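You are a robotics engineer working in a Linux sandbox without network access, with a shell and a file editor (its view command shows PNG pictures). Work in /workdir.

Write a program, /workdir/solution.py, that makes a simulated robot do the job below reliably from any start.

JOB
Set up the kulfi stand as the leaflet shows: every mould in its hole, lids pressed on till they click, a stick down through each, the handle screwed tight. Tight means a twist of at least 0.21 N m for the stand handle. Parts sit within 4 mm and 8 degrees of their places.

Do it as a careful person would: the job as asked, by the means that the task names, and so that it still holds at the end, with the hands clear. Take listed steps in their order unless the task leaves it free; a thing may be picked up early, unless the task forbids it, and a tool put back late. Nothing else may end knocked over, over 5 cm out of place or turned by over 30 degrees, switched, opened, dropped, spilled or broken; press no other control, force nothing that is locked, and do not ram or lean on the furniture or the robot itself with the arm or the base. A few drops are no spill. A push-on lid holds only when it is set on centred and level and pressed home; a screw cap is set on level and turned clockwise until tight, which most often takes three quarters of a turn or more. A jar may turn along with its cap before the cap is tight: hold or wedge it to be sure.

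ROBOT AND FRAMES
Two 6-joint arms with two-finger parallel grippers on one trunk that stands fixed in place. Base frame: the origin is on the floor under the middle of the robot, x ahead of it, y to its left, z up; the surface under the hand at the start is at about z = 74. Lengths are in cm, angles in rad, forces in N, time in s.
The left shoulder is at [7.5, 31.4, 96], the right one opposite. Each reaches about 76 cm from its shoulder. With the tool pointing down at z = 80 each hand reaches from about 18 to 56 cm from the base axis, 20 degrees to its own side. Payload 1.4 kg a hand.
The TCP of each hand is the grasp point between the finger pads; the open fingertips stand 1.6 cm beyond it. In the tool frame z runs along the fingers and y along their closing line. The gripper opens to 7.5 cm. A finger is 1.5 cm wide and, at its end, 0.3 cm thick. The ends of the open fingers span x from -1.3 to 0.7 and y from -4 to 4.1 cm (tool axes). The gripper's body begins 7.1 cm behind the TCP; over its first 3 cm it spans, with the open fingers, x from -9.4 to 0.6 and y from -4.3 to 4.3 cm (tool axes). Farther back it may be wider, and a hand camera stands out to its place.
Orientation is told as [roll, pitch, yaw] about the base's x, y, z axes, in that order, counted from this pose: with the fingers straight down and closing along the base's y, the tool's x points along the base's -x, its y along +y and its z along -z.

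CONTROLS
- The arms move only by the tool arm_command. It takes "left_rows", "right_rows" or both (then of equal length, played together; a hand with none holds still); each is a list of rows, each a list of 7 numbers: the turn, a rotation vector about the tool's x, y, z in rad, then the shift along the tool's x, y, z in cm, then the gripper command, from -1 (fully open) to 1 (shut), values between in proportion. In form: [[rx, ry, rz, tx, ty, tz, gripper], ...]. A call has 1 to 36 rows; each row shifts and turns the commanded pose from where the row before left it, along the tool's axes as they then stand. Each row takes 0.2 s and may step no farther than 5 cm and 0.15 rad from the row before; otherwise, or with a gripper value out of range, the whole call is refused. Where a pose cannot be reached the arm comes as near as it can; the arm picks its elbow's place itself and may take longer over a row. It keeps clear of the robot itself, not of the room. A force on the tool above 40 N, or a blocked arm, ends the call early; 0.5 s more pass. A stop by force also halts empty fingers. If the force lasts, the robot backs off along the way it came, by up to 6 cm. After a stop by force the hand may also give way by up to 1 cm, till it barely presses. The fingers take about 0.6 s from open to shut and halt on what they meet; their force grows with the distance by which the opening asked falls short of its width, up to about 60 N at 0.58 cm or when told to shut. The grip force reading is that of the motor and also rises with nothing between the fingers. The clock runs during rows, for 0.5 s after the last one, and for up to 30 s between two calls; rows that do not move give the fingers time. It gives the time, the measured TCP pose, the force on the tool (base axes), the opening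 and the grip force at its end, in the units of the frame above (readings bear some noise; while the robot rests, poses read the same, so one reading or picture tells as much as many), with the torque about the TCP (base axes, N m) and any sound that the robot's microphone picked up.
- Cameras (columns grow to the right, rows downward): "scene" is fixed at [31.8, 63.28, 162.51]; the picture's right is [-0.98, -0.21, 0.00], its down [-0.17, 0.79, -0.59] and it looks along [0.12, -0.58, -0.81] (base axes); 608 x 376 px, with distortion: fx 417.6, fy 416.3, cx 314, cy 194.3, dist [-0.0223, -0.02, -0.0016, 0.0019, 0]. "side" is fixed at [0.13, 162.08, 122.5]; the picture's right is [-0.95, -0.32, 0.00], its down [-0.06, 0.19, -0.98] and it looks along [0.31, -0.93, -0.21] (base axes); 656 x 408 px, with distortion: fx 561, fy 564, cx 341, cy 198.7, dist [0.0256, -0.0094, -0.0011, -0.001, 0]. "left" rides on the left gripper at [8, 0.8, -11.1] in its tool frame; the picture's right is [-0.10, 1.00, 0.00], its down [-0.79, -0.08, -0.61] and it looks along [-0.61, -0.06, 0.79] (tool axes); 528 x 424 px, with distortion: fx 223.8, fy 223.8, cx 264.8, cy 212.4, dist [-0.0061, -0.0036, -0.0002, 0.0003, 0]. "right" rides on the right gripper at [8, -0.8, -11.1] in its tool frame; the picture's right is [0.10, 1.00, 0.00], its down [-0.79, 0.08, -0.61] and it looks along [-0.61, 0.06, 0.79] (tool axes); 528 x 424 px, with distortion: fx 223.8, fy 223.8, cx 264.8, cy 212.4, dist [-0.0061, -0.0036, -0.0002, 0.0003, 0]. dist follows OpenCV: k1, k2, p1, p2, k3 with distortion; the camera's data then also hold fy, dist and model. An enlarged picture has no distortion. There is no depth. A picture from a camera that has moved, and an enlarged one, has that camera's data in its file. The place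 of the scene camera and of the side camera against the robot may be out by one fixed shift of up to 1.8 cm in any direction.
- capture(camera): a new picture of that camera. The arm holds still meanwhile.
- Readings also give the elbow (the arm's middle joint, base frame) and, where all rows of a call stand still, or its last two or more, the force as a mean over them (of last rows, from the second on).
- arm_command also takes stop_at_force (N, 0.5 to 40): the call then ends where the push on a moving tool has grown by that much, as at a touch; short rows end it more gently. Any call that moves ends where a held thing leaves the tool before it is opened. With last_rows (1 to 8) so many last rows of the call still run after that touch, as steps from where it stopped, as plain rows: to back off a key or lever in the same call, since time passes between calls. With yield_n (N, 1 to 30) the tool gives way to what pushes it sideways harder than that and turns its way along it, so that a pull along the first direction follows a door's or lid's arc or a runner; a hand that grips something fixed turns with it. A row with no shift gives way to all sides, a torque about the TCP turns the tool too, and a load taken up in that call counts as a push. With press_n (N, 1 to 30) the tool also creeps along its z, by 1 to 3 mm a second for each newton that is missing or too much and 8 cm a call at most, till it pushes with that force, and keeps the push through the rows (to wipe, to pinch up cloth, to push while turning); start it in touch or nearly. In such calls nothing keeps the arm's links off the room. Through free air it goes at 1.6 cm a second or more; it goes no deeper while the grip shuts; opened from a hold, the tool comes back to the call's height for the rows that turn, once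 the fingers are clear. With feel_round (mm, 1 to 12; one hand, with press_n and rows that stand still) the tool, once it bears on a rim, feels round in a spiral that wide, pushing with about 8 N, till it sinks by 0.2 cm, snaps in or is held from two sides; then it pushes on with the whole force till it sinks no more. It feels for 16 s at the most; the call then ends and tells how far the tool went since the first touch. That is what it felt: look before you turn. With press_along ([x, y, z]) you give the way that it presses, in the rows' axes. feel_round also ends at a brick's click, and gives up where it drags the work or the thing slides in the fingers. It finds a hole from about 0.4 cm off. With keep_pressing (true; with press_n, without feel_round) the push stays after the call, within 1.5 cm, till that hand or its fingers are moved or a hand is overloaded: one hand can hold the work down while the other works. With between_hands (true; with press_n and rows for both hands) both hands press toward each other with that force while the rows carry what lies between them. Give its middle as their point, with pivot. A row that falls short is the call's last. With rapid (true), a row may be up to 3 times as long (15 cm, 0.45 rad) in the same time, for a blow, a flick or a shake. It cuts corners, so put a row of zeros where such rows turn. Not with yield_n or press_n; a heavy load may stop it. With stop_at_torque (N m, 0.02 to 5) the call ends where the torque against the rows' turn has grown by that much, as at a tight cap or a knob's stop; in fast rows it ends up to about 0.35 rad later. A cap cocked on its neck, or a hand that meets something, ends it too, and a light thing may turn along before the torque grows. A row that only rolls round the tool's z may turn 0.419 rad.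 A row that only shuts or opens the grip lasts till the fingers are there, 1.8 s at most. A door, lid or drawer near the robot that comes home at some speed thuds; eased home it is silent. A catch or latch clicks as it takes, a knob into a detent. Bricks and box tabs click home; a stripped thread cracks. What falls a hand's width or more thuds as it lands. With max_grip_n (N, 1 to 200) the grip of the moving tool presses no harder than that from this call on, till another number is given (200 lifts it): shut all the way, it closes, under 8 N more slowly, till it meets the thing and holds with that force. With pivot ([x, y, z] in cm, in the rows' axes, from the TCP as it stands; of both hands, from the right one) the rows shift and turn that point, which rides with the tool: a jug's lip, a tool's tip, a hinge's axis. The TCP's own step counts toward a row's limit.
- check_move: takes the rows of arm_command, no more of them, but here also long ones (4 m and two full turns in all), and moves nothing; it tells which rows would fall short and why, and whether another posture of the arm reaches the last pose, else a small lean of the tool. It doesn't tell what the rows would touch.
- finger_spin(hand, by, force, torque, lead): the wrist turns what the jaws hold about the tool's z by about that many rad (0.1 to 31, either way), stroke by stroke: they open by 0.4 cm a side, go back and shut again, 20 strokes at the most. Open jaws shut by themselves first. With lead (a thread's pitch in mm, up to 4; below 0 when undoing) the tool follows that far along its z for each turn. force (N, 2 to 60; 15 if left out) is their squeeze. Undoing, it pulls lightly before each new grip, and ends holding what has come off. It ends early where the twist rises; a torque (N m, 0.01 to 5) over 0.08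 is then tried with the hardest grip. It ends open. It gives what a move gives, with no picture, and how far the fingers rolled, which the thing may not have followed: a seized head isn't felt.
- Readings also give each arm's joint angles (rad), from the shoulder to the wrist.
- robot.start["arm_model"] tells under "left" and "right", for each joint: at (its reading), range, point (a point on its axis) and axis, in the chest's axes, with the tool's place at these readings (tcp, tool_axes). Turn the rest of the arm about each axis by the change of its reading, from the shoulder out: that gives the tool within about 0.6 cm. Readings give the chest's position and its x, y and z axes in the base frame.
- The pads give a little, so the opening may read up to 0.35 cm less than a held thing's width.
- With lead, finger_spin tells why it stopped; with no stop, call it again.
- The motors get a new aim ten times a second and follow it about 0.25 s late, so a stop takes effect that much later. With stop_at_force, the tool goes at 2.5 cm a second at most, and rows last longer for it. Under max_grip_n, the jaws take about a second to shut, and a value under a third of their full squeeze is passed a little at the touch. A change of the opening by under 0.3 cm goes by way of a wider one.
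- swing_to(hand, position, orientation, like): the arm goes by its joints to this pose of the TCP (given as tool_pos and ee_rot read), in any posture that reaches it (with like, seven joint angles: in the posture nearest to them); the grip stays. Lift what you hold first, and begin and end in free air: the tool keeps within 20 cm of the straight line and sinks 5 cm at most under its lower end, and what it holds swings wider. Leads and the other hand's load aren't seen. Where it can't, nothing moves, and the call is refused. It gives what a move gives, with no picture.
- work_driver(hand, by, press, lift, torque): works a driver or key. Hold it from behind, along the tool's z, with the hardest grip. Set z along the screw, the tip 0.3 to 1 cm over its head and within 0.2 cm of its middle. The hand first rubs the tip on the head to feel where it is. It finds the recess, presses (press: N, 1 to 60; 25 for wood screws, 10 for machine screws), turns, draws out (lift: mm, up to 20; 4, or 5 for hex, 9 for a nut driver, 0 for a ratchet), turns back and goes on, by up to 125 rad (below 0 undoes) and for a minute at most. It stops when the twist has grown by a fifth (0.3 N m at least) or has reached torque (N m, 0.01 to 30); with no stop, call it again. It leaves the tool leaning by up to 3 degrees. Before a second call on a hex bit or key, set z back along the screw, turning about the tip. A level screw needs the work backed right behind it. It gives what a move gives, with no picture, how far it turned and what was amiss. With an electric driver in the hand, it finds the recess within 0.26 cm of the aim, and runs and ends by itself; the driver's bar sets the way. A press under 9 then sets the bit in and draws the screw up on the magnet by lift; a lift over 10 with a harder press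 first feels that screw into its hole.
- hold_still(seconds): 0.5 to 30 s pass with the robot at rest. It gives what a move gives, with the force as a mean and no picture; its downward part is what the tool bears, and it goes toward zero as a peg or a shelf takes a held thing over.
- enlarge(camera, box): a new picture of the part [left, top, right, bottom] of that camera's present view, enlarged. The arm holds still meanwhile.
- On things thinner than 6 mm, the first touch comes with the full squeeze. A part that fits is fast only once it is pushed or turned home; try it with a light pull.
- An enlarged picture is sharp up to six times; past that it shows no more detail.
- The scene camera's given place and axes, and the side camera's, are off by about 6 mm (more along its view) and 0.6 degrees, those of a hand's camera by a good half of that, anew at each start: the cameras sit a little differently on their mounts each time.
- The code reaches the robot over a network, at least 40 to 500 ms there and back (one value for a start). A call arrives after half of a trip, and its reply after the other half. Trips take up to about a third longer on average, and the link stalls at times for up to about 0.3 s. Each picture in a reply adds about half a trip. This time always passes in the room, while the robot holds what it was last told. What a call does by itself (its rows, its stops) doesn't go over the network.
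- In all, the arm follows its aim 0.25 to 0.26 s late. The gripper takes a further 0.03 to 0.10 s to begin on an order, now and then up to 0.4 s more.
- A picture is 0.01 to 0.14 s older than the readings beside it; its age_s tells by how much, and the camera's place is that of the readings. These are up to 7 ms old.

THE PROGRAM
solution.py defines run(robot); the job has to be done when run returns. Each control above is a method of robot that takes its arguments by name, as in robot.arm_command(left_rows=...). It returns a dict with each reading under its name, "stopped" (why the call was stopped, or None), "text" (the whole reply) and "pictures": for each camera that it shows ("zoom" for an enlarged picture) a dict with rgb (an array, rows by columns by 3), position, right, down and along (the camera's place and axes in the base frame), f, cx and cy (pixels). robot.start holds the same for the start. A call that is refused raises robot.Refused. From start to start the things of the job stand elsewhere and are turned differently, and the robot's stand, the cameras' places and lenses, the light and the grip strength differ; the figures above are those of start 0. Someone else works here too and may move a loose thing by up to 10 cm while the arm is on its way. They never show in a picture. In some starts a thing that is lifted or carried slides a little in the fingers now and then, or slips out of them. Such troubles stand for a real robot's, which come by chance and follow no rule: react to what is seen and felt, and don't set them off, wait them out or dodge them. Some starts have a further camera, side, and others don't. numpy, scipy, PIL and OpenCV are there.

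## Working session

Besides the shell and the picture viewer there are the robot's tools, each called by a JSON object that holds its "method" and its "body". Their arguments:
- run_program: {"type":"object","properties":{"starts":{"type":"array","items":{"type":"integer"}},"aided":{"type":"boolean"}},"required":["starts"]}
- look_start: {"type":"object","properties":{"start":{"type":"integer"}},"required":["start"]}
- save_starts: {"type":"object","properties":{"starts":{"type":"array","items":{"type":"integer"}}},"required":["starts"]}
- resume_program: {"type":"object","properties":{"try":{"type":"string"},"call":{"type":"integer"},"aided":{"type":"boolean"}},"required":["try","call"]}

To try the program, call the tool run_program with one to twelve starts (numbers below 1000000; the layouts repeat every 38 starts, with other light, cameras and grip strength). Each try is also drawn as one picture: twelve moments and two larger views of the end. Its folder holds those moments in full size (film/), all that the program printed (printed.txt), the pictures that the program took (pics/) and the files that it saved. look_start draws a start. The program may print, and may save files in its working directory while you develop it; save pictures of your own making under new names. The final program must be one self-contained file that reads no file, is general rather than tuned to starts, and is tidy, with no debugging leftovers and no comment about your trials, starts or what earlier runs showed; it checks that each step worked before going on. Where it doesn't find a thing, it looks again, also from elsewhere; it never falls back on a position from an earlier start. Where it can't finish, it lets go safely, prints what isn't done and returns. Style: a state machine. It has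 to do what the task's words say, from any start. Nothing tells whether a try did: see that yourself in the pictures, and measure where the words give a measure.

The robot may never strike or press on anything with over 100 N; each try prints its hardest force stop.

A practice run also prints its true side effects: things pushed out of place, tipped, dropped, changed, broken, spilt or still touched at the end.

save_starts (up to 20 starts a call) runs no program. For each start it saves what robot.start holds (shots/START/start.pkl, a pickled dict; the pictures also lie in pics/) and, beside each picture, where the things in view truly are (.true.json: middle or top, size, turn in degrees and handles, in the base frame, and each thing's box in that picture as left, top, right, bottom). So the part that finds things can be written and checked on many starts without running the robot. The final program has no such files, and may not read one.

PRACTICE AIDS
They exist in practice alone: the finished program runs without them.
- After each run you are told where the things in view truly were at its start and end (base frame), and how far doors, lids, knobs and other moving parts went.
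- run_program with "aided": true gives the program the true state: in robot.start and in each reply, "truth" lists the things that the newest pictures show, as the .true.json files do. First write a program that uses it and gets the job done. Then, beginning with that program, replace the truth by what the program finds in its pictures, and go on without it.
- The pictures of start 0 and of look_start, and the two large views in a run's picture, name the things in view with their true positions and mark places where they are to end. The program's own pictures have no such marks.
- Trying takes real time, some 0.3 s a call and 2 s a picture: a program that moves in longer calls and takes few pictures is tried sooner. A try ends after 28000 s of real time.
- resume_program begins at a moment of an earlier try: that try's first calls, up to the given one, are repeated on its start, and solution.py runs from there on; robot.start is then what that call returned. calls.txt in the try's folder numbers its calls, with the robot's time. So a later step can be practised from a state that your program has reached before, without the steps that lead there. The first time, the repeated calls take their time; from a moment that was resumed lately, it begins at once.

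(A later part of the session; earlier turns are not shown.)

{"method": "run_program", "body": {"starts": [1,4,6,9,13,16,19,23,27,30,34,37], "aided": true}}

```text
start 1: the program ran to its end; ended at 212 s after 81 calls; force stops 0; side effects: none; picture: runs/039_start1/film.png
truly, at the start (base frame, cm): kulfi stand middle [50.6, 6.5, 78.1], turned -93.0 degrees; holder plate middle [51.3, -28.1, 76.0], turned -82.0 degrees; kulfi mould middle [33.4, 39.2, 79.6], turned -88.0 degrees; kulfi mould middle [33.7, 31.0, 79.6], turned -88.0 degrees; kulfi mould middle [34.0, 22.8, 79.6], turned -88.0 degrees; kulfi mould middle [41.9, 39.5, 79.6], turned -88.0 degrees; kulfi mould middle [42.2, 31.3, 79.6], turned -88.0 degrees; kulfi mould middle [42.5, 23.1, 79.6], turned -88.0 degrees; bamboo stick middle [51.1, 41.8, 81.7], turned -88.0 degrees; bamboo stick middle [51.7, 37.7, 81.7], turned -88.0 degrees; bamboo stick middle [51.6, 33.7, 81.7], turned -88.0 degrees; bamboo stick middle [51.8, 29.7, 81.7], turned -88.0 degrees; bamboo stick middle [52.0, 25.7, 81.7], turned -88.0 degrees; bamboo stick middle [51.9, 21.8, 81.7], turned -88.0 degrees; mould lid middle [35.8, -8.6, 76.2], turned -96.0 degrees; mould lid middle [34.9, -16.4, 76.2], turned -96.0 degrees
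truly, at the end (base frame, cm): kulfi stand middle [37.4, 6.2, 78.1], turned -94.0 degrees; holder plate middle [37.4, 6.2, 80.0], turned -100.0 degrees; kulfi mould middle [33.4, 39.2, 79.6], turned -88.0 degrees; kulfi mould middle [33.7, 31.0, 79.6], turned -88.0 degrees; kulfi mould middle [34.0, 22.8, 79.6], turned -88.0 degrees; kulfi mould middle [41.9, 39.5, 79.6], turned -88.0 degrees; kulfi mould middle [42.2, 31.3, 79.6], turned -88.0 degrees; kulfi mould middle [42.5, 23.1, 79.6], turned -88.0 degrees; bamboo stick middle [51.1, 41.8, 81.7], turned -88.0 degrees; bamboo stick middle [51.7, 37.7, 81.7], turned -88.0 degrees; bamboo stick middle [51.6, 33.7, 81.7], turned -88.0 degrees; bamboo stick middle [51.8, 29.7, 81.7], turned -88.0 degrees; bamboo stick middle [52.0, 25.7, 81.7], turned -88.0 degrees; bamboo stick middle [51.9, 21.8, 81.7], turned -88.0 degrees; mould lid middle [35.3, -8.9, 76.2], turned -96.0 degrees; mould lid middle [34.9, -16.4, 76.2], turned -96.0 degrees
aim: the plate slipped out of the right hand
PLATE SEATED

start 4: the program ran to its end; ended at 226 s after 87 calls; force stops 0; side effects: none; picture: runs/039_start4/film.png
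truly, at the start (base frame, cm): kulfi stand middle [50.6, 8.1, 78.1], turned -93.0 degrees; holder plate middle [54.3, -26.9, 76.0], turned -73.0 degrees; kulfi mould middle [33.5, 40.9, 79.6], turned -91.0 degrees; kulfi mould middle [33.4, 32.8, 79.6], turned -91.0 degrees; kulfi mould middle [33.3, 24.6, 79.6], turned -91.0 degrees; kulfi mould middle [42.0, 40.8, 79.6], turned -91.0 degrees; kulfi mould middle [41.9, 32.6, 79.6], turned -91.0 degrees; kulfi mould middle [41.8, 24.4, 79.6], turned -91.0 degrees; bamboo stick middle [51.4, 42.6, 81.7], turned -91.0 degrees; bamboo stick middle [51.7, 38.5, 81.7], turned -91.0 degrees; bamboo stick middle [51.4, 34.5, 81.7], turned -91.0 degrees; bamboo stick middle [51.5, 30.5, 81.7], turned -91.0 degrees; bamboo stick middle [51.3, 26.5, 81.7], turned -91.0 degrees; bamboo stick middle [51.1, 22.6, 81.7], turned -91.0 degrees; mould lid middle [36.0, -10.0, 76.2], turned -87.0 degrees; mould lid middle [36.4, -17.8, 76.2], turned -87.0 degrees
truly, at the end (base frame, cm): kulfi stand middle [36.6, 6.2, 78.1], turned -94.0 degrees; holder plate middle [36.6, 6.2, 80.0], turned -23.0 degrees; kulfi mould middle [33.5, 40.9, 79.6], turned -91.0 degrees; kulfi mould middle [33.4, 32.8, 79.6], turned -91.0 degrees; kulfi mould middle [33.3, 24.6, 79.6], turned -91.0 degrees; kulfi mould middle [42.0, 40.8, 79.6], turned -91.0 degrees; kulfi mould middle [41.9, 32.6, 79.6], turned -91.0 degrees; kulfi mould middle [41.8, 24.4, 79.6], turned -91.0 degrees; bamboo stick middle [51.4, 42.6, 81.7], turned -91.0 degrees; bamboo stick middle [51.7, 38.5, 81.7], turned -91.0 degrees; bamboo stick middle [51.4, 34.5, 81.7], turned -91.0 degrees; bamboo stick middle [51.5, 30.5, 81.7], turned -91.0 degrees; bamboo stick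 middle [51.3, 26.5, 81.7], turned -91.0 degrees; bamboo stick middle [51.1, 22.6, 81.7], turned -91.0 degrees; mould lid middle [35.9, -10.2, 76.2], turned -87.0 degrees; mould lid middle [36.4, -17.8, 76.2], turned -87.0 degrees
aim: the plate slipped out of the right hand
PLATE SEATED

start 6: the program ran to its end; ended at 215 s after 99 calls; force stops 0; side effects: none; picture: runs/039_start6/film.png
truly, at the start (base frame, cm): kulfi stand middle [48.8, 8.4, 78.1], turned -88.0 degrees; holder plate middle [55.0, -26.9, 76.0], turned -80.0 degrees; kulfi mould middle [34.4, 40.8, 79.6], turned -91.0 degrees; kulfi mould middle [34.2, 32.6, 79.6], turned -91.0 degrees; kulfi mould middle [34.0, 24.4, 79.6], turned -91.0 degrees; kulfi mould middle [42.9, 40.6, 79.6], turned -91.0 degrees; kulfi mould middle [42.7, 32.4, 79.6], turned -91.0 degrees; kulfi mould middle [42.5, 24.2, 79.6], turned -91.0 degrees; bamboo stick middle [52.2, 42.3, 81.7], turned -91.0 degrees; bamboo stick middle [52.5, 38.2, 81.7], turned -91.0 degrees; bamboo stick middle [52.2, 34.2, 81.7], turned -91.0 degrees; bamboo stick middle [52.3, 30.3, 81.7], turned -91.0 degrees; bamboo stick middle [51.9, 26.2, 81.7], turned -91.0 degrees; bamboo stick middle [51.8, 22.4, 81.7], turned -91.0 degrees; mould lid middle [38.7, -8.1, 76.2], turned -94.0 degrees; mould lid middle [38.2, -15.9, 76.2], turned -94.0 degrees
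truly, at the end (base frame, cm): kulfi stand middle [38.6, 7.3, 78.1], turned -88.0 degrees; holder plate middle [38.6, 7.3, 80.0], turned -38.0 degrees; kulfi mould middle [34.4, 40.8, 79.6], turned -91.0 degrees; kulfi mould middle [34.2, 32.6, 79.6], turned -91.0 degrees; kulfi mould middle [34.0, 24.4, 79.6], turned -91.0 degrees; kulfi mould middle [42.9, 40.6, 79.6], turned -91.0 degrees; kulfi mould middle [42.7, 32.4, 79.6], turned -91.0 degrees; kulfi mould middle [42.5, 24.2, 79.6], turned -91.0 degrees; bamboo stick middle [52.2, 42.3, 81.7], turned -91.0 degrees; bamboo stick middle [52.5, 38.2, 81.7], turned -91.0 degrees; bamboo stick middle [52.2, 34.2, 81.7], turned -91.0 degrees; bamboo stick middle [52.3, 30.3, 81.7], turned -91.0 degrees; bamboo stick middle [51.9, 26.2, 81.7], turned -91.0 degrees; bamboo stick middle [51.8, 22.4, 81.7], turned -91.0 degrees; mould lid middle [38.7, -8.1, 76.2], turned -94.0 degrees; mould lid middle [38.2, -15.9, 76.2], turned -94.0 degrees
aim: the plate slipped out of the right hand
PLATE SEATED

start 9: the program ran to its end; ended at 220 s after 103 calls; force stops 0; side effects: none; picture: runs/039_start9/film.png
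truly, at the start (base frame, cm): kulfi stand middle [49.5, 6.6, 78.1], turned -90.0 degrees; holder plate middle [56.1, -26.2, 76.0], turned -69.0 degrees; kulfi mould middle [36.5, 40.2, 79.6], turned -90.0 degrees; kulfi mould middle [36.5, 32.0, 79.6], turned -90.0 degrees; kulfi mould middle [36.5, 23.8, 79.6], turned -90.0 degrees; kulfi mould middle [45.0, 40.2, 79.6], turned -90.0 degrees; kulfi mould middle [45.0, 32.0, 79.6], turned -90.0 degrees; kulfi mould middle [45.0, 23.8, 79.6], turned -90.0 degrees; bamboo stick middle [54.3, 42.2, 81.7], turned -90.0 degrees; bamboo stick middle [54.7, 38.0, 81.7], turned -90.0 degrees; bamboo stick middle [54.5, 34.0, 81.7], turned -90.0 degrees; bamboo stick middle [54.5, 30.0, 81.7], turned -90.0 degrees; bamboo stick middle [54.3, 26.0, 81.7], turned -90.0 degrees; bamboo stick middle [54.3, 22.2, 81.7], turned -90.0 degrees; mould lid middle [36.5, -10.8, 76.2], turned -83.0 degrees; mould lid middle [37.5, -18.6, 76.2], turned -83.0 degrees
truly, at the end (base frame, cm): kulfi stand middle [39.6, 5.3, 78.1], turned -91.0 degrees; holder plate middle [39.6, 5.2, 80.0], turned -39.0 degrees; kulfi mould middle [36.5, 40.2, 79.6], turned -90.0 degrees; kulfi mould middle [36.5, 32.0, 79.6], turned -90.0 degrees; kulfi mould middle [36.5, 23.8, 79.6], turned -90.0 degrees; kulfi mould middle [45.0, 40.2, 79.6], turned -90.0 degrees; kulfi mould middle [45.0, 32.0, 79.6], turned -90.0 degrees; kulfi mould middle [45.0, 23.8, 79.6], turned -90.0 degrees; bamboo stick middle [54.3, 42.2, 81.7], turned -90.0 degrees; bamboo stick middle [54.7, 38.0, 81.7], turned -90.0 degrees; bamboo stick middle [54.5, 34.0, 81.7], turned -90.0 degrees; bamboo stick middle [54.5, 30.0, 81.7], turned -90.0 degrees; bamboo stick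 middle [54.3, 26.0, 81.7], turned -90.0 degrees; bamboo stick middle [54.3, 22.2, 81.7], turned -90.0 degrees; mould lid middle [36.5, -10.8, 76.2], turned -83.0 degrees; mould lid middle [37.5, -18.6, 76.2], turned -83.0 degrees
aim: the plate slipped out of the right hand
PLATE SEATED

start 13: the program ran to its end; ended at 219 s after 78 calls; force stops 0; side effects: none; picture: runs/039_start13/film.png
truly, at the start (base frame, cm): kulfi stand middle [50.3, 6.6, 78.1], turned -97.0 degrees; holder plate middle [55.2, -27.6, 76.0], turned -74.0 degrees; kulfi mould middle [33.7, 40.8, 79.6], turned -92.0 degrees; kulfi mould middle [33.4, 32.6, 79.6], turned -92.0 degrees; kulfi mould middle [33.1, 24.4, 79.6], turned -92.0 degrees; kulfi mould middle [42.2, 40.5, 79.6], turned -92.0 degrees; kulfi mould middle [41.9, 32.3, 79.6], turned -92.0 degrees; kulfi mould middle [41.5, 24.1, 79.6], turned -92.0 degrees; bamboo stick middle [51.6, 42.0, 81.7], turned -92.0 degrees; bamboo stick middle [51.8, 38.0, 81.7], turned -92.0 degrees; bamboo stick middle [51.4, 33.9, 81.7], turned -92.0 degrees; bamboo stick middle [51.3, 29.9, 81.7], turned -92.0 degrees; bamboo stick middle [50.9, 25.9, 81.7], turned -92.0 degrees; bamboo stick middle [50.8, 22.1, 81.7], turned -92.0 degrees; mould lid middle [37.1, -10.6, 76.2], turned -88.0 degrees; mould lid middle [37.4, -18.4, 76.2], turned -88.0 degrees
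truly, at the end (base frame, cm): kulfi stand middle [36.8, 5.8, 78.1], turned -99.0 degrees; holder plate middle [36.9, 5.9, 80.0], turned -92.0 degrees; kulfi mould middle [33.7, 40.8, 79.6], turned -92.0 degrees; kulfi mould middle [33.4, 32.6, 79.6], turned -92.0 degrees; kulfi mould middle [33.1, 24.4, 79.6], turned -92.0 degrees; kulfi mould middle [42.2, 40.5, 79.6], turned -92.0 degrees; kulfi mould middle [41.9, 32.3, 79.6], turned -92.0 degrees; kulfi mould middle [41.5, 24.1, 79.6], turned -92.0 degrees; bamboo stick middle [51.6, 42.0, 81.7], turned -92.0 degrees; bamboo stick middle [51.8, 38.0, 81.7], turned -92.0 degrees; bamboo stick middle [51.4, 33.9, 81.7], turned -92.0 degrees; bamboo stick middle [51.3, 29.9, 81.7], turned -92.0 degrees; bamboo stick middle [50.9, 25.9, 81.7], turned -92.0 degrees; bamboo stick middle [50.8, 22.1, 81.7], turned -92.0 degrees; mould lid middle [37.1, -10.6, 76.2], turned -88.0 degrees; mould lid middle [37.4, -18.4, 76.2], turned -88.0 degrees
aim: the plate slipped out of the right hand
PLATE SEATED

start 16: the program ran to its end; ended at 233 s after 94 calls; force stops 0; side effects: none; picture: runs/039_start16/film.png
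truly, at the start (base frame, cm): kulfi stand middle [52.4, 6.6, 78.1], turned -90.0 degrees; holder plate middle [51.3, -27.5, 76.0], turned -74.0 degrees; kulfi mould middle [36.5, 40.2, 79.6], turned -90.0 degrees; kulfi mould middle [36.5, 32.0, 79.6], turned -90.0 degrees; kulfi mould middle [36.5, 23.8, 79.6], turned -90.0 degrees; kulfi mould middle [45.0, 40.2, 79.6], turned -90.0 degrees; kulfi mould middle [45.0, 32.0, 79.6], turned -90.0 degrees; kulfi mould middle [45.0, 23.8, 79.6], turned -90.0 degrees; bamboo stick middle [54.3, 42.2, 81.7], turned -90.0 degrees; bamboo stick middle [54.7, 38.0, 81.7], turned -90.0 degrees; bamboo stick middle [54.5, 34.0, 81.7], turned -90.0 degrees; bamboo stick middle [54.5, 30.0, 81.7], turned -90.0 degrees; bamboo stick middle [54.3, 26.0, 81.7], turned -90.0 degrees; bamboo stick middle [54.3, 22.2, 81.7], turned -90.0 degrees; mould lid middle [33.2, -10.5, 76.2], turned -88.0 degrees; mould lid middle [33.5, -18.3, 76.2], turned -88.0 degrees
truly, at the end (base frame, cm): kulfi stand middle [36.6, 5.7, 78.1], turned -92.0 degrees; holder plate middle [36.6, 5.6, 80.0], turned -35.0 degrees; kulfi mould middle [36.5, 40.2, 79.6], turned -90.0 degrees; kulfi mould middle [36.5, 32.0, 79.6], turned -90.0 degrees; kulfi mould middle [36.5, 23.8, 79.6], turned -90.0 degrees; kulfi mould middle [45.0, 40.2, 79.6], turned -90.0 degrees; kulfi mould middle [45.0, 32.0, 79.6], turned -90.0 degrees; kulfi mould middle [45.0, 23.8, 79.6], turned -90.0 degrees; bamboo stick middle [54.3, 42.2, 81.7], turned -90.0 degrees; bamboo stick middle [54.7, 38.0, 81.7], turned -90.0 degrees; bamboo stick middle [54.5, 34.0, 81.7], turned -90.0 degrees; bamboo stick middle [54.5, 30.0, 81.7], turned -90.0 degrees; bamboo stick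 middle [54.3, 26.0, 81.7], turned -90.0 degrees; bamboo stick middle [54.3, 22.2, 81.7], turned -90.0 degrees; mould lid middle [33.2, -10.5, 76.2], turned -88.0 degrees; mould lid middle [33.5, -18.3, 76.2], turned -88.0 degrees
aim: the plate slipped out of the right hand
PLATE SEATED

start 19: the program ran to its end; ended at 769 s after 215 calls; force stops 0; side effects: none; picture: runs/039_start19/film.png
truly, at the start (base frame, cm): kulfi stand middle [50.5, 7.7, 78.1], turned -87.0 degrees; holder plate middle [52.2, -25.2, 76.0], turned -74.0 degrees; kulfi mould middle [36.5, 40.2, 79.6], turned -90.0 degrees; kulfi mould middle [36.5, 32.0, 79.6], turned -90.0 degrees; kulfi mould middle [36.5, 23.8, 79.6], turned -90.0 degrees; kulfi mould middle [45.0, 40.2, 79.6], turned -90.0 degrees; kulfi mould middle [45.0, 32.0, 79.6], turned -90.0 degrees; kulfi mould middle [45.0, 23.8, 79.6], turned -90.0 degrees; bamboo stick middle [54.3, 42.2, 81.7], turned -90.0 degrees; bamboo stick middle [54.7, 38.0, 81.7], turned -90.0 degrees; bamboo stick middle [54.5, 34.0, 81.7], turned -90.0 degrees; bamboo stick middle [54.5, 30.0, 81.7], turned -90.0 degrees; bamboo stick middle [54.3, 26.0, 81.7], turned -90.0 degrees; bamboo stick middle [54.3, 22.2, 81.7], turned -90.0 degrees; mould lid middle [34.1, -8.2, 76.2], turned -88.0 degrees; mould lid middle [34.4, -16.0, 76.2], turned -88.0 degrees
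truly, at the end (base frame, cm): kulfi stand middle [37.4, 6.7, 78.1], turned -87.0 degrees; holder plate middle [36.8, 6.1, 82.2], turned -58.0 degrees; kulfi mould middle [36.5, 40.2, 79.6], turned -90.0 degrees; kulfi mould middle [36.5, 32.0, 79.6], turned -90.0 degrees; kulfi mould middle [36.5, 23.8, 79.6], turned -90.0 degrees; kulfi mould middle [45.0, 40.2, 79.6], turned -90.0 degrees; kulfi mould middle [45.0, 32.0, 79.6], turned -90.0 degrees; kulfi mould middle [45.0, 23.8, 79.6], turned -90.0 degrees; bamboo stick middle [54.3, 42.2, 81.7], turned -90.0 degrees; bamboo stick middle [54.7, 38.0, 81.7], turned -90.0 degrees; bamboo stick middle [54.5, 34.0, 81.7], turned -90.0 degrees; bamboo stick middle [54.5, 30.0, 81.7], turned -90.0 degrees; bamboo stick middle [54.3, 26.0, 81.7], turned -90.0 degrees; bamboo stick middle [54.3, 22.2, 81.7], turned -90.0 degrees; mould lid middle [34.1, -8.2, 76.2], turned -88.0 degrees; mould lid middle [34.4, -16.0, 76.2], turned -88.0 degrees
aim: the plate slipped out of the right hand
aim: the plate slipped out of the right hand
choose: no hand gets at a plate
choose: no hand gets at a plate
choose: no hand gets at a plate
choose: no hand gets at a plate
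not done: the handle is not tight; still to be placed: 1 plate, 6 mould, 6 lid, 6 stick, 1 handle

start 23: the program ran to its end; ended at 201 s after 88 calls; force stops 0; side effects: none; picture: runs/039_start23/film.png
truly, at the start (base frame, cm): kulfi stand middle [50.3, 5.3, 78.1], turned -96.0 degrees; holder plate middle [53.8, -28.4, 76.0], turned -80.0 degrees; kulfi mould middle [36.5, 40.2, 79.6], turned -90.0 degrees; kulfi mould middle [36.5, 32.0, 79.6], turned -90.0 degrees; kulfi mould middle [36.5, 23.8, 79.6], turned -90.0 degrees; kulfi mould middle [45.0, 40.2, 79.6], turned -90.0 degrees; kulfi mould middle [45.0, 32.0, 79.6], turned -90.0 degrees; kulfi mould middle [45.0, 23.8, 79.6], turned -90.0 degrees; bamboo stick middle [54.3, 42.2, 81.7], turned -90.0 degrees; bamboo stick middle [54.7, 38.0, 81.7], turned -90.0 degrees; bamboo stick middle [54.5, 34.0, 81.7], turned -90.0 degrees; bamboo stick middle [54.5, 30.0, 81.7], turned -90.0 degrees; bamboo stick middle [54.3, 26.0, 81.7], turned -90.0 degrees; bamboo stick middle [54.3, 22.2, 81.7], turned -90.0 degrees; mould lid middle [37.4, -9.7, 76.2], turned -94.0 degrees; mould lid middle [36.9, -17.4, 76.2], turned -94.0 degrees
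truly, at the end (base frame, cm): kulfi stand middle [39.5, 6.4, 78.1], turned -99.0 degrees; holder plate middle [39.4, 6.4, 80.0], turned -32.0 degrees; kulfi mould middle [36.5, 40.2, 79.6], turned -90.0 degrees; kulfi mould middle [36.5, 32.0, 79.6], turned -90.0 degrees; kulfi mould middle [36.5, 23.8, 79.6], turned -90.0 degrees; kulfi mould middle [45.0, 40.2, 79.6], turned -90.0 degrees; kulfi mould middle [45.0, 32.0, 79.6], turned -90.0 degrees; kulfi mould middle [45.0, 23.8, 79.6], turned -90.0 degrees; bamboo stick middle [54.3, 42.2, 81.7], turned -90.0 degrees; bamboo stick middle [54.7, 38.0, 81.7], turned -90.0 degrees; bamboo stick middle [54.5, 34.0, 81.7], turned -90.0 degrees; bamboo stick middle [54.5, 30.0, 81.7], turned -90.0 degrees; bamboo stick middle [54.3, 26.0, 81.7], turned -90.0 degrees; bamboo stick middle [54.3, 22.2, 81.7], turned -90.0 degrees; mould lid middle [37.4, -9.7, 76.2], turned -94.0 degrees; mould lid middle [36.9, -17.4, 76.2], turned -94.0 degrees
aim: the plate slipped out of the right hand
PLATE SEATED

start 27: the program ran to its end; ended at 283 s after 105 calls; force stops 0; side effects: none; picture: runs/039_start27/film.png
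truly, at the start (base frame, cm): kulfi stand middle [49.7, 7.5, 78.1], turned -89.0 degrees; holder plate middle [52.2, -27.3, 76.0], turned -84.0 degrees; kulfi mould middle [32.9, 39.5, 79.6], turned -88.0 degrees; kulfi mould middle [33.1, 31.3, 79.6], turned -88.0 degrees; kulfi mould middle [33.4, 23.1, 79.6], turned -88.0 degrees; kulfi mould middle [41.4, 39.7, 79.6], turned -88.0 degrees; kulfi mould middle [41.6, 31.5, 79.6], turned -88.0 degrees; kulfi mould middle [41.9, 23.3, 79.6], turned -88.0 degrees; bamboo stick middle [50.7, 41.9, 81.7], turned -88.0 degrees; bamboo stick middle [51.2, 37.8, 81.7], turned -88.0 degrees; bamboo stick middle [51.1, 33.8, 81.7], turned -88.0 degrees; bamboo stick middle [51.2, 29.8, 81.7], turned -88.0 degrees; bamboo stick middle [51.1, 25.8, 81.7], turned -88.0 degrees; bamboo stick middle [51.2, 22.0, 81.7], turned -88.0 degrees; mould lid middle [37.3, -7.5, 76.2], turned -98.0 degrees; mould lid middle [36.2, -15.2, 76.2], turned -98.0 degrees
truly, at the end (base frame, cm): kulfi stand middle [41.5, 6.0, 78.1], turned -89.0 degrees; holder plate middle [41.5, 5.9, 80.0], turned 40.0 degrees; kulfi mould middle [32.9, 39.5, 79.6], turned -88.0 degrees; kulfi mould middle [33.1, 31.3, 79.6], turned -88.0 degrees; kulfi mould middle [33.4, 23.1, 79.6], turned -88.0 degrees; kulfi mould middle [41.4, 39.7, 79.6], turned -88.0 degrees; kulfi mould middle [41.6, 31.5, 79.6], turned -88.0 degrees; kulfi mould middle [41.9, 23.3, 79.6], turned -88.0 degrees; bamboo stick middle [50.7, 41.9, 81.7], turned -88.0 degrees; bamboo stick middle [51.2, 37.8, 81.7], turned -88.0 degrees; bamboo stick middle [51.1, 33.8, 81.7], turned -88.0 degrees; bamboo stick middle [51.2, 29.8, 81.7], turned -88.0 degrees; bamboo stick middle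 [51.1, 25.8, 81.7], turned -88.0 degrees; bamboo stick middle [51.2, 22.0, 81.7], turned -88.0 degrees; mould lid middle [37.3, -7.5, 76.2], turned -98.0 degrees; mould lid middle [36.2, -15.2, 76.2], turned -98.0 degrees
aim: the plate slipped out of the right hand
aim: the stand is not where it was
PLATE SEATED

start 30: the program ran to its end; ended at 190 s after 78 calls; force stops 0; side effects: none; picture: runs/039_start30/film.png
truly, at the start (base frame, cm): kulfi stand middle [49.4, 5.7, 78.1], turned -94.0 degrees; holder plate middle [54.2, -27.2, 76.0], turned -73.0 degrees; kulfi mould middle [36.7, 40.0, 79.6], turned -91.0 degrees; kulfi mould middle [36.6, 31.8, 79.6], turned -91.0 degrees; kulfi mould middle [36.5, 23.6, 79.6], turned -91.0 degrees; kulfi mould middle [45.2, 39.8, 79.6], turned -91.0 degrees; kulfi mould middle [45.1, 31.6, 79.6], turned -91.0 degrees; kulfi mould middle [45.0, 23.4, 79.6], turned -91.0 degrees; bamboo stick middle [54.5, 41.7, 81.7], turned -91.0 degrees; bamboo stick middle [54.8, 37.5, 81.7], turned -91.0 degrees; bamboo stick middle [54.6, 33.5, 81.7], turned -91.0 degrees; bamboo stick middle [54.5, 29.5, 81.7], turned -91.0 degrees; bamboo stick middle [54.3, 25.5, 81.7], turned -91.0 degrees; bamboo stick middle [54.2, 21.7, 81.7], turned -91.0 degrees; mould lid middle [35.7, -10.5, 76.2], turned -87.0 degrees; mould lid middle [36.2, -18.3, 76.2], turned -87.0 degrees
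truly, at the end (base frame, cm): kulfi stand middle [39.2, 5.2, 78.1], turned -95.0 degrees; holder plate middle [39.3, 5.2, 80.0], turned -25.0 degrees; kulfi mould middle [36.7, 40.0, 79.6], turned -91.0 degrees; kulfi mould middle [36.6, 31.8, 79.6], turned -91.0 degrees; kulfi mould middle [36.5, 23.6, 79.6], turned -91.0 degrees; kulfi mould middle [45.2, 39.8, 79.6], turned -91.0 degrees; kulfi mould middle [45.1, 31.6, 79.6], turned -91.0 degrees; kulfi mould middle [45.0, 23.4, 79.6], turned -91.0 degrees; bamboo stick middle [54.5, 41.7, 81.7], turned -91.0 degrees; bamboo stick middle [54.8, 37.5, 81.7], turned -91.0 degrees; bamboo stick middle [54.6, 33.5, 81.7], turned -91.0 degrees; bamboo stick middle [54.5, 29.5, 81.7], turned -91.0 degrees; bamboo stick middle [54.3, 25.5, 81.7], turned -91.0 degrees; bamboo stick middle [54.2, 21.7, 81.7], turned -91.0 degrees; mould lid middle [35.7, -10.5, 76.2], turned -87.0 degrees; mould lid middle [36.2, -18.3, 76.2], turned -87.0 degrees
aim: the plate slipped out of the right hand
PLATE SEATED

start 34: the program ran to its end; ended at 218 s after 98 calls; force stops 0; side effects: none; picture: runs/039_start34/film.png
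truly, at the start (base frame, cm): kulfi stand middle [51.6, 6.9, 78.1], turned -86.0 degrees; holder plate middle [50.4, -26.3, 76.0], turned -74.0 degrees; kulfi mould middle [34.9, 39.4, 79.6], turned -87.0 degrees; kulfi mould middle [35.3, 31.2, 79.6], turned -87.0 degrees; kulfi mould middle [35.8, 23.0, 79.6], turned -87.0 degrees; kulfi mould middle [43.4, 39.8, 79.6], turned -87.0 degrees; kulfi mould middle [43.8, 31.6, 79.6], turned -87.0 degrees; kulfi mould middle [44.2, 23.4, 79.6], turned -87.0 degrees; bamboo stick middle [52.6, 42.2, 81.7], turned -87.0 degrees; bamboo stick middle [53.2, 38.1, 81.7], turned -87.0 degrees; bamboo stick middle [53.2, 34.1, 81.7], turned -87.0 degrees; bamboo stick middle [53.4, 30.1, 81.7], turned -87.0 degrees; bamboo stick middle [53.4, 26.0, 81.7], turned -87.0 degrees; bamboo stick middle [53.6, 22.3, 81.7], turned -87.0 degrees; mould lid middle [32.4, -9.1, 76.2], turned -88.0 degrees; mould lid middle [32.6, -16.9, 76.2], turned -88.0 degrees
truly, at the end (base frame, cm): kulfi stand middle [29.0, 9.8, 78.1], turned -110.0 degrees; holder plate middle [43.5, 7.3, 75.3], turned -27.0 degrees; kulfi mould middle [34.9, 39.4, 79.6], turned -87.0 degrees; kulfi mould middle [35.3, 31.2, 79.6], turned -87.0 degrees; kulfi mould middle [35.7, 23.0, 79.6], turned -87.0 degrees; kulfi mould middle [43.4, 39.8, 79.6], turned -87.0 degrees; kulfi mould middle [43.8, 31.6, 79.6], turned -87.0 degrees; kulfi mould middle [44.2, 23.5, 79.6], turned -87.0 degrees; bamboo stick middle [52.6, 42.2, 81.7], turned -87.0 degrees; bamboo stick middle [53.0, 38.1, 81.7], turned -87.0 degrees; bamboo stick middle [53.2, 34.1, 81.7], turned -87.0 degrees; bamboo stick middle [53.4, 30.1, 81.7], turned -87.0 degrees; bamboo stick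 middle [53.6, 26.1, 81.7], turned -87.0 degrees; bamboo stick middle [53.6, 22.2, 81.7], turned -87.0 degrees; mould lid middle [32.4, -9.1, 76.2], turned -88.0 degrees; mould lid middle [32.6, -16.9, 76.2], turned -88.0 degrees
aim: the plate slipped out of the right hand
aim: the stand is not where it was
find_stand: the left hand finds no place to watch from
aim: the left hand finds no place to watch from
aim: the left hand finds no place to watch from
aim: the left hand finds no place to watch from
not done: the handle is not tight; still to be placed: 1 plate, 6 mould, 6 lid, 6 stick, 1 handle

start 37: the program ran to its end; ended at 191 s after 75 calls; force stops 0; side effects: none; picture: runs/039_start37/film.png
truly, at the start (base frame, cm): kulfi stand middle [47.6, 6.7, 78.1], turned -89.0 degrees; holder plate middle [53.6, -26.4, 76.0], turned -78.0 degrees; kulfi mould middle [37.2, 39.6, 79.6], turned -90.0 degrees; kulfi mould middle [37.2, 31.4, 79.6], turned -90.0 degrees; kulfi mould middle [37.3, 23.2, 79.6], turned -90.0 degrees; kulfi mould middle [45.7, 39.7, 79.6], turned -90.0 degrees; kulfi mould middle [45.7, 31.5, 79.6], turned -90.0 degrees; kulfi mould middle [45.8, 23.3, 79.6], turned -90.0 degrees; bamboo stick middle [55.0, 41.7, 81.7], turned -90.0 degrees; bamboo stick middle [55.4, 37.5, 81.7], turned -90.0 degrees; bamboo stick middle [55.2, 33.5, 81.7], turned -90.0 degrees; bamboo stick middle [55.2, 29.5, 81.7], turned -90.0 degrees; bamboo stick middle [55.1, 25.4, 81.7], turned -90.0 degrees; bamboo stick middle [55.1, 21.7, 81.7], turned -90.0 degrees; mould lid middle [36.8, -8.0, 76.2], turned -92.0 degrees; mould lid middle [36.5, -15.8, 76.2], turned -92.0 degrees
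truly, at the end (base frame, cm): kulfi stand middle [39.0, 6.7, 78.1], turned -89.0 degrees; holder plate middle [39.0, 6.8, 80.0], turned -38.0 degrees; kulfi mould middle [37.2, 39.6, 79.6], turned -90.0 degrees; kulfi mould middle [37.2, 31.4, 79.6], turned -90.0 degrees; kulfi mould middle [37.3, 23.2, 79.6], turned -90.0 degrees; kulfi mould middle [45.7, 39.7, 79.6], turned -90.0 degrees; kulfi mould middle [45.7, 31.5, 79.6], turned -90.0 degrees; kulfi mould middle [45.8, 23.3, 79.6], turned -90.0 degrees; bamboo stick middle [55.0, 41.7, 81.7], turned -90.0 degrees; bamboo stick middle [55.4, 37.5, 81.7], turned -90.0 degrees; bamboo stick middle [55.2, 33.5, 81.7], turned -90.0 degrees; bamboo stick middle [55.2, 29.5, 81.7], turned -90.0 degrees; bamboo stick middle [55.1, 25.4, 81.7], turned -90.0 degrees; bamboo stick middle [55.1, 21.7, 81.7], turned -90.0 degrees; mould lid middle [36.8, -8.0, 76.2], turned -92.0 degrees; mould lid middle [36.5, -15.8, 76.2], turned -92.0 degrees
pick: the plate is not where it should be
PLATE SEATED
```

```bash
cd /workdir; for s in 1 4 6 9 13 16 19 23 27 30 34 37; do echo "== $s"; grep -E "DEV DROP|found|choose fallen|TROUBLE|   aim.*tilt [0-9]{2}" runs/039_start$s/log.txt | cut -c1-150 | head -12;  grep -c creep runs/039_start$s/log.txt; done
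```

```text
== 1
  39  113.4 DEV DROP plate 12 18
  39  113.4 TROUBLE aim the plate slipped out of the right hand
  53  138.4 found plate 0.92 [43.7  -3.16 77.14] [-0.03  0.17  0.98] 
  53  138.4 choose fallen plate [43.73 -3.29 76.35] [-0.03  0.17  0.98] right 0 1.0 [ 0. 15.  0.]
0
== 4
  40  120.8 DEV DROP plate 11 17
  40  120.8 TROUBLE aim the plate slipped out of the right hand
  54  147.4 found plate 0.94 [44.93 -4.25 77.07] [-0.05  0.15  0.99] 
0
== 6
  41  111.0 DEV DROP plate 15 19
  41  111.0 TROUBLE aim the plate slipped out of the right hand
  55  134.3 found plate 0.89 [40.52  3.85 75.78] [-0. -0.  1.] 
17
== 9
  42  111.1 DEV DROP plate 14 17
  42  111.1 TROUBLE aim the plate slipped out of the right hand
  56  134.6 found plate 0.86 [42.89  2.33 75.78] [-0. -0.  1.] 
17
== 13
  40  119.3 DEV DROP plate 10 19
  40  119.3 TROUBLE aim the plate slipped out of the right hand
  54  146.4 found plate 0.96 [48.41 -8.71 77.86] [-0.01  0.35  0.94] 
  54  146.4 choose fallen plate [48.42 -8.99 77.11] [-0.01  0.35  0.94] right 0 1.0 [ 0. 15.  0.]
0
== 16
  39  119.8 DEV DROP plate 14 18
  39  119.8 TROUBLE aim the plate slipped out of the right hand
  53  146.3 found plate 0.85 [41.74  3.18 75.78] [-0. -0.  1.] 
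18
== 19
  40  110.8 DEV DROP plate 12 18
  40  110.8 TROUBLE aim the plate slipped out of the right hand
  54  133.8 found plate 0.92 [45.82 -3.18 77.26] [0.04 0.17 0.98] 
  54  133.8 choose fallen plate [45.79 -3.31 76.47] [0.04 0.17 0.98] right 0 1.0 [ 0. 15.  0.]
  64  187.3 TROUBLE aim the plate slipped out of the right hand
 133  438.2 found plate 0.78 [67.3  19.09 79.11] [ 0.54 -0.07  0.84] 
 133  438.2 TROUBLE choose no hand gets at a plate
 158  532.4 found plate 0.78 [65.64 15.47 79.97] [ 0.54 -0.1   0.84] 
 158  532.4 TROUBLE choose no hand gets at a plate
 183  633.1 found plate 0.74 [67.21 16.95 79.46] [ 0.57 -0.1   0.81] 
 183  633.1 TROUBLE choose no hand gets at a plate
 208  726.2 found plate 0.81 [65.45 18.3  80.41] [ 0.54 -0.1   0.84] 
0
== 23
  44  110.3 DEV DROP plate 11 17
  44  110.3 TROUBLE aim the plate slipped out of the right hand
  58  133.2 found plate 0.99 [ 52.73 -28.78  75.99] [ 0. -0.  1.] 
0
== 27
  39  110.5 DEV DROP plate 14 17
  39  110.5 TROUBLE aim the plate slipped out of the right hand
  66  193.5 found plate 0.82 [40.26  3.68 81.08] [-0.44 -0.54  0.72] 
  66  193.5 choose fallen plate [40.61  4.1  80.5 ] [-0.44 -0.54  0.72] left 0 1.0 [ 0. 45.  0.]
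  78  250.9 TROUBLE aim the stand is not where it was
0
== 30
  39  108.1 DEV DROP plate 11 17
  39  108.1 TROUBLE aim the plate slipped out of the right hand
  53  130.9 found plate 0.92 [46.77 -4.16 77.18] [0.04 0.16 0.99] 
0
== 34
  41  108.8 DEV DROP plate 13 18
  41  108.8 TROUBLE aim the plate slipped out of the right hand
  55  131.7 found plate 0.91 [42.78 -0.71 78.78] [ 0.11 -0.12  0.99] 
  70  180.3 TROUBLE aim the stand is not where it was
  74  184.9 TROUBLE find_stand the left hand finds no place to watch from
  76  187.3 TROUBLE aim the left hand finds no place to watch from
  78  189.3 TROUBLE aim the left hand finds no place to watch from
  80  191.2 TROUBLE aim the left hand finds no place to watch from
0
== 37
  33   99.9 TROUBLE pick the plate is not where it should be
  47  124.5 found plate 0.99 [ 48.41 -23.32  76.02] [ 0. -0.  1.] 
0
```

```bash
cd /workdir; for s in 34 27 19; do echo "=========== $s"; sed -n '/found plate/,$p' runs/039_start$s/log.txt | grep -E "found|choose|stance|creep|aim|TROUBLE|grip|seated| in |look|regain|SLIP|ASTRAY" | cut -c1-170 | head -36; done; ls runs/039_start34/ov runs/039_start19/ov | tr '\n' ' '
```

```text
=========== 34
  55  131.7 found plate 0.91 [42.78 -0.71 78.78] [ 0.11 -0.12  0.99] 
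  55  131.7 == STATE choose
  55  131.7 choose plate [42.69 -0.61 77.99] right [14. 20. 26. 32.]
  55  131.7    stance 0.1 -0.71 [ 0.68  0.81  1.38  0.63  1.54 -0.02] 3.89
  57  165.4    look ['right'] plate 0.83 group 0.00 lid:0.78 lid:0.75 wid:0.90 sta:0.61 han:0.67 nar:0.93 mou:0.56 mou:0.53 mou:0.52 pla:0.83
  65  173.3    grip plate 2.42 37.7
  66  174.6 == STATE aim
  66  174.6    stance 0.1 -1.0 [0.94 0.79 1.38 0.65 1.71 0.02] 5.35
  67  178.9    ASTRAY [ 0.38 -1.19 -0.9  -0.05 -0.   -0.01]
  70  180.3    look ['right', 'left'] plate 0.88 group -0.07 lid:0.89 lid:0.83 lid:0.70 lid:0.79 lid:0.83 wid:0.93 sta:-0.07 han:0.89 nar:0.85 mou:0.60 mou:0.46 pla:0.88
  70  180.3 TROUBLE aim the stand is not where it was
  74  184.9    regain [28.31  9.6  73.95] [0. 0. 0.] 0.629088353953976
  74  184.9 TROUBLE find_stand the left hand finds no place to watch from
  76  187.3 == STATE aim
  76  187.3 TROUBLE aim the left hand finds no place to watch from
  78  189.3 == STATE aim
  78  189.3 TROUBLE aim the left hand finds no place to watch from
  80  191.2 == STATE aim
  80  191.2 TROUBLE aim the left hand finds no place to watch from
  83  195.6    ASTRAY [-0.74  1.27  0.49  0.04  0.01  0.01]
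=========== 27
  66  193.5 found plate 0.82 [40.26  3.68 81.08] [-0.44 -0.54  0.72] 
  66  193.5 == STATE choose
  66  193.5 choose fallen plate [40.61  4.1  80.5 ] [-0.44 -0.54  0.72] left 0 1.0 [ 0. 45.  0.]
  69  234.7    look ['left'] plate 0.72 group 0.00 lid:0.77 lid:0.84 wid:0.90 sta:0.04 pla:0.72
  72  239.6    grip plate 2.28 33.5
  73  241.2 == STATE aim
  74  244.3    stance 0.1 -1.0 [ 0.62  0.3   2.43 -0.33  1.51 -0.03] 5.05
  75  249.5    ASTRAY [-0.73  0.43 -0.98  0.03  0.04 -0.  ]
  78  250.9    look ['left', 'right'] plate 0.80 group 0.03 lid:0.42 lid:0.64 sta:0.03 han:0.44 nar:0.94 mou:0.59 sti:0.49 sti:0.18 sti:0.76 sti:0.55 pla:0.80
  78  250.9 TROUBLE aim the stand is not where it was
  82  255.8    regain [30.44  8.48 73.99] [0. 0. 0.] 0.21695009840151067
  82  255.8    regain [41.24  5.78 73.99] [0. 0. 0.] 0.87004235332176
  85  260.3 == STATE aim
  85  260.3    stance 0.1 -1.0 [ 0.57  0.42  2.25 -0.26  1.51 -0.03] 3.88
  88  266.4    look ['left', 'right'] plate 0.80 group 0.88 lid:0.75 lid:0.56 lid:0.68 wid:0.89 sta:0.88 han:0.61 mou:0.21 mou:0.47 mou:0.72 sti:0.88 pla:0.80
  88  266.4    aim plate [-0.52 -0.17  1.94] tilt 0.4 in hand [ 0.54 -0.14  0.73]
  92  268.6    look ['left', 'right'] plate 0.76 group 0.84 lid:0.86 lid:0.35 lid:0.67 wid:0.91 sta:0.84 han:0.62 mou:0.07 mou:0.57 sti:0.88 pla:0.76
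  92  268.6    aim plate [-0.05 -0.08  1.02] tilt 0.3 in hand [ 0.54 -0.15  0.73]
 100  277.6    in plate 1.2 [ 0.04 -0.03 -1.21] [-0.7 -0.3 -1.8]
 101  279.6    in plate 3.3 [ 0.19 -0.14 -2.92] [-5.   2.7  2.6]
 105  282.6    look ['left', 'right'] plate 0.83 group 0.81 lid:0.58 lid:0.52 lid:0.60 lid:0.74 lid:0.61 lid:0.58 wid:0.94 sta:0.39 han:0.59 mou:0.56 mou:0.77 pla:0.83
 105  282.6 seated plate [ 0.23 -0.09  0.02] miss 0.25 tilt 0.2 support 0.83
 105  282.6 == STATE choose
=========== 19
  54  133.8 found plate 0.92 [45.82 -3.18 77.26] [0.04 0.17 0.98] 
  54  133.8 == STATE choose
  54  133.8 choose fallen plate [45.79 -3.31 76.47] [0.04 0.17 0.98] right 0 1.0 [ 0. 15.  0.]
  57  173.5    look ['right'] plate 0.91 group 0.00 lid:0.59 lid:0.76 wid:0.90 sta:0.80 han:0.40 pla:0.91
  61  179.0    grip plate 2.35 34.7
  62  180.7 == STATE aim
  63  184.0    stance 0.1 -1.0 [ 0.84  0.91  1.16  0.87  1.56 -0.  ] 6.24
  64  187.3    [arm_command] stopped=stopped in row 9 (right hand): the held thing left the tool; the commanded pose is now the measured one ['stopped in row 9 (right han
  64  187.3    SLIP plate [38.4   6.55 83.79] 0.0 2.35
  64  187.3 TROUBLE aim the plate slipped out of the right hand
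 133  438.2 found plate 0.78 [67.3  19.09 79.11] [ 0.54 -0.07  0.84] 
 133  438.2 == STATE choose
 133  438.2 TROUBLE choose no hand gets at a plate
 158  532.4 found plate 0.78 [65.64 15.47 79.97] [ 0.54 -0.1   0.84] 
 158  532.4 == STATE choose
 158  532.4 TROUBLE choose no hand gets at a plate
 183  633.1 found plate 0.74 [67.21 16.95 79.46] [ 0.57 -0.1   0.81] 
 183  633.1 == STATE choose
 183  633.1 TROUBLE choose no hand gets at a plate
 208  726.2 found plate 0.81 [65.45 18.3  80.41] [ 0.54 -0.1   0.84] 
 208  726.2 == STATE choose
 208  726.2 TROUBLE choose no hand gets at a plate
runs/039_start19/ov: 0002.jpg 0004.jpg 0006.jpg 0008.jpg 0011.jpg 0013.jpg 0015.jpg 0017.jpg 0020.jpg 0026.jpg 0030.jpg 0033.jpg 0048.jpg 0051.jpg 0054.jpg 0057.jpg 0072.jpg 0075.jpg 0078.jpg 0083.jpg 0086.jpg 0089.jpg 0094.jpg 0097.jpg 0100.jpg 0106.jpg 0109.jpg 0115.jpg 0118.jpg 0121.jpg 0127.jpg 0130.jpg 0133.jpg 0141.jpg 0144.jpg 0147.jpg 0152.jpg 0155.jpg 0158.jpg 0166.jpg 0169.jpg 0172.jpg 0177.jpg 0180.jpg 0183.jpg 0191.jpg 0194.jpg 0197.jpg 0202.jpg 0205.jpg 0208.jpg  runs/039_start34/ov: 0002.jpg 0004.jpg 0006.jpg 0008.jpg 0011.jpg 0013.jpg 0015.jpg 0017.jpg 0020.jpg 0027.jpg 0031.jpg 0034.jpg 0049.jpg 0052.jpg 0055.jpg 0057.jpg 0070.jpg 0074.jpg 
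```

```bash
cd /workdir; python - <<'E'
import cv2,numpy as np,glob
def im(s,n): return cv2.imread('/workdir/runs/039_start%d/ov/%04d.jpg'%(s,n))
r1=im(19,72); r2=np.hstack([im(34,55),im(34,57),im(34,70)])
w=max(r1.shape[1],r2.shape[1]); pad=lambda a: np.pad(a,((0,0),(0,w-a.shape[1]),(0,0)))
cv2.imwrite('/tmp/o.png',np.vstack([pad(r1),pad(r2)]))
E
sed -n '/^  64 /,/^  83 /p' runs/039_start19/log.txt | grep -E "hunches|again" | cut -c1-170 | head -70; sed -n '/^  55 /,/^  70 /p' runs/039_start34/log.txt | grep -E "settle|grip"; grep " stand \[" runs/039_start34/log.txt
```

```text
  78  207.0    again plate [38.35  6.68 80.05] -> [38.46  6.77 80.15] [ 0.03 -0.01  1.  ] [0.03 0.06 0.12 0.25]
  78  207.0    again plate [38.35  6.68 80.75] -> [38.37  6.73 80.76] [-0.02  0.04  1.  ] [0.1  0.12 0.17 0.22]
  78  207.0    again plate [38.35  6.68 81.45] -> [38.45  6.76 81.11] [-0.02  0.01  1.  ] [0.07 0.08 0.22 0.22]
  78  207.0    again plate [38.35  6.68 82.15] -> [38.58  6.83 82.07] [-0.07 -0.08  0.99] [-0.01  0.04  0.19  0.22]
  78  207.0    again plate [38.35  6.68 82.85] -> [38.34  6.58 82.72] [-0.06 -0.09  0.99] [-0.03  0.02  0.21  0.24]
  78  207.0    hunches [38.4   6.55 75.  ] 1.53 1.46 1.36 1.35 1.35 1.34 1.26 1.24 1.23 1.21 1.21 1.20
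  78  207.0    again plate [38.27  6.51 81.86] -> [38.59  6.86 81.66] [ 0.02 -0.52  0.85] [0.   0.16 0.18 0.36]
  78  207.0    again plate [38.39  6.71 81.66] -> [38.61  6.89 81.68] [ 0.02 -0.52  0.85] [0.01 0.15 0.18 0.36]
  78  207.0    again plate [37.72  6.85 82.06] -> [38.21  7.   81.75] [ 0.02 -0.52  0.85] [0.01 0.15 0.16 0.18]
  78  207.0    again plate [39.73  7.45 80.46] -> [39.47  7.47 80.87] [-0.17 -0.46  0.87] [0.14 0.23 0.26 0.37]
  78  207.0    again plate [39.    8.25 78.06] -> [38.89  8.4  78.03] [ 0.27 -0.02  0.96] [0.06 0.17 0.22 0.23]
  78  207.0    again plate [39.42  7.54 80.66] -> [39.2   7.47 80.91] [-0.44 -0.31  0.84] [0.07 0.19 0.4  0.45]
  78  207.0    again plate [38.63  7.24 81.26] -> [38.76  7.48 80.97] [ 0.16 -0.41  0.9 ] [0.17 0.17 0.2  0.33]
  78  207.0    again plate [38.08  6.02 81.26] -> [37.77  6.09 81.2 ] [ 0.02 -0.52  0.85] [0.01 0.06 0.12 0.16]
  78  207.0    again plate [39.88  7.39 80.66] -> [39.33  7.5  80.91] [-0.44 -0.29  0.85] [0.03 0.15 0.32 0.44]
  78  207.0    again plate [38.76  8.01 79.26] -> [38.6   8.19 79.61] [ 0.24 -0.34  0.91] [0.1  0.14 0.14 0.25]
  78  207.0    again plate [38.48  6.21 81.46] -> [38.66  6.79 81.62] [ 0.02 -0.52  0.85] [0.   0.15 0.16 0.32]
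  78  207.0    again plate [39.08  7.39 80.66] -> [39.09  7.38 81.  ] [-0.4  -0.31  0.86] [0.04 0.2  0.4  0.44]
  78  207.0    again plate [39.84  7.38 81.  ] -> [39.3   7.44 81.06] [-0.45 -0.36  0.81] [0.06 0.17 0.31 0.46]
  78  207.0    again plate [39.46  8.03 81.  ] -> [39.26  7.52 80.88] [-0.45 -0.4   0.8 ] [0.06 0.17 0.37 0.49]
  78  207.0    again plate [38.71  8.03 81.  ] -> [39.    7.7  81.05] [-0.41 -0.41  0.81] [0.07 0.18 0.3  0.37]
  78  207.0    again plate [38.34  7.38 81.  ] -> [38.72  7.07 81.5 ] [-0.38 -0.4   0.84] [0.06 0.14 0.36 0.48]
  78  207.0    again plate [38.71  6.73 81.  ] -> [38.69  6.93 81.63] [-0.38 -0.38  0.84] [0.09 0.11 0.39 0.46]
  78  207.0    again plate [39.46  6.73 81.  ] -> [39.09  7.14 81.42] [-0.42 -0.36  0.83] [0.07 0.17 0.32 0.46]
  78  207.0    hunches [38.31  6.72 79.25] 1.41 1.37 1.29 1.28 1.27 1.25 1.22 1.22 1.19 1.18 1.16 1.16
  78  207.0    again plate [39.19  6.86 82.31] -> [39.05  7.03 81.76] [ 0.02 -0.52  0.85] [0.01 0.1  0.21 0.34]
  78  207.0    again plate [38.32  6.53 82.71] -> [38.34  6.53 82.51] [-0.24 -0.41  0.88] [0.1  0.17 0.18 0.41]
  78  207.0    again plate [38.55  6.07 82.51] -> [38.51  6.46 82.49] [-0.24 -0.41  0.88] [0.12 0.19 0.2  0.36]
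  78  207.0    again plate [38.76  6.53 82.71] -> [38.72  6.67 82.5 ] [-0.23 -0.4   0.89] [0.1  0.17 0.21 0.41]
  78  207.0    again plate [46.89 10.97 84.11] -> [47.06 11.18 83.98] [ 0.26 -0.32  0.91] [0.11 0.15 0.16 0.27]
  78  207.0    again plate [37.49  7.36 82.31] -> [38.    7.39 81.99] [ 0.02 -0.52  0.85] [0.01 0.09 0.15 0.15]
  78  207.0    again plate [38.01  6.3  83.31] -> [38.02  6.36 83.08] [-0.35 -0.27  0.9 ] [0.05 0.06 0.31 0.41]
  78  207.0    again plate [46.89 10.2  83.71] -> [47.03 10.52 83.71] [ 0.27 -0.32  0.91] [0.07 0.17 0.22 0.27]
  78  207.0    again plate [37.49  7.36 82.31] -> [37.77  7.51 82.08] [ 0.02 -0.52  0.85] [0.02 0.06 0.11 0.19]
  78  207.0    again plate [38.09  7.42 80.9 ] -> [38.27  7.43 80.87] [ 0.14 -0.21  0.97] [0.11 0.15 0.19 0.2 ]
  78  207.0    again plate [46.47 10.2  83.71] -> [46.37 10.16 83.86] [ 0.21 -0.43  0.88] [0.04 0.07 0.1  0.2 ]
  78  207.0    again plate [38.38  6.28 83.11] -> [38.32  6.52 82.85] [-0.38 -0.28  0.88] [0.06 0.09 0.26 0.37]
  78  207.0    hunches [38.34  6.68 82.75] 1.24 1.24 1.23 1.22 1.21 1.19 1.18 1.18 1.17 1.15 1.12 1.12
  78  207.0    again plate [50.33  8.31 86.61] -> [50.3   8.29 86.71] [0.44 0.   0.9 ] [0.   0.04 0.05 0.16]
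  78  207.0    again plate [50.33  8.31 86.61] -> [50.31  8.22 86.58] [ 0.43 -0.02  0.9 ] [0.02 0.03 0.06 0.17]
  78  207.0    again plate [48.81  7.82 87.41] -> [49.    7.76 87.45] [0.42 0.03 0.91] [0.   0.02 0.05 0.1 ]
  78  207.0    again plate [46.71 11.31 87.81] -> [46.82 11.3  87.55] [0.5  0.05 0.86] [0.   0.04 0.11 0.28]
  78  207.0    again plate [50.33  8.31 86.61] -> [50.21  8.36 86.71] [0.43 0.01 0.9 ] [0.   0.05 0.06 0.16]
  78  207.0    again plate [49.95  7.76 86.81] -> [50.23  7.67 86.77] [0.41 0.04 0.91] [0.   0.03 0.03 0.12]
  78  207.0    again plate [50.5   7.17 86.21] -> [50.59  7.21 86.3 ] [0.34 0.35 0.87] [0.   0.04 0.04 0.08]
  78  207.0    again plate [49.47 10.91 86.61] -> [49.37 10.81 86.33] [0.46 0.07 0.89] [0.   0.01 0.05 0.19]
  78  207.0    again plate [50.72  7.11 86.41] -> [50.84  7.   86.38] [ 0.44 -0.01  0.9 ] [0.01 0.03 0.08 0.13]
  78  207.0    again plate [47.12 12.52 87.61] -> [47.05 12.5  87.25] [0.48 0.01 0.88] [0.01 0.06 0.21 0.23]
  78  207.0    again plate [51.04  7.63 85.81] -> [51.25  7.41 86.05] [0.36 0.23 0.91] [0.   0.02 0.05 0.1 ]
  78  207.0    again plate [50.28 10.19 86.41] -> [50.2  10.18 86.34] [0.4  0.08 0.91] [0.   0.03 0.05 0.14]
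  58  167.0      settle [-0.03 -0.04 -0.3 ] [0. 0. 0. 0. 0. 0.]
  59  167.8      settle [-0.01 -0.06 -0.27] [-1.12  7.12 -4.85  3.25 -2.29  0.04]
  60  168.5      settle [-0.02 -0.04 -0.22] [ -2.62  14.   -10.12   7.17  -4.71  -0.29]
  61  169.3      settle [-0.09  0.03 -0.21] [-3.31 16.74 -8.97  4.87 -5.67  0.19]
  62  170.0      settle [ 0.03 -0.11 -0.19] [-2.67 19.13 -7.49  2.57 -6.61  0.7 ]
  63  170.8      settle [-0.1   0.09 -0.17] [-4.09 21.4  -6.33  0.72 -6.49  0.48]
  64  171.6      settle [-0.04 -0.05 -0.21] [-2.33 24.71 -7.73  1.06 -7.23 -0.43]
  65  173.3    grip plate 2.42 37.7
  18   61.6 choose stand [51.06  6.62 73.97] left [17. 23. 29. 35.]
  31   83.1 stand [36.3   5.8  73.99] [37.    5.45 74.  ]
```

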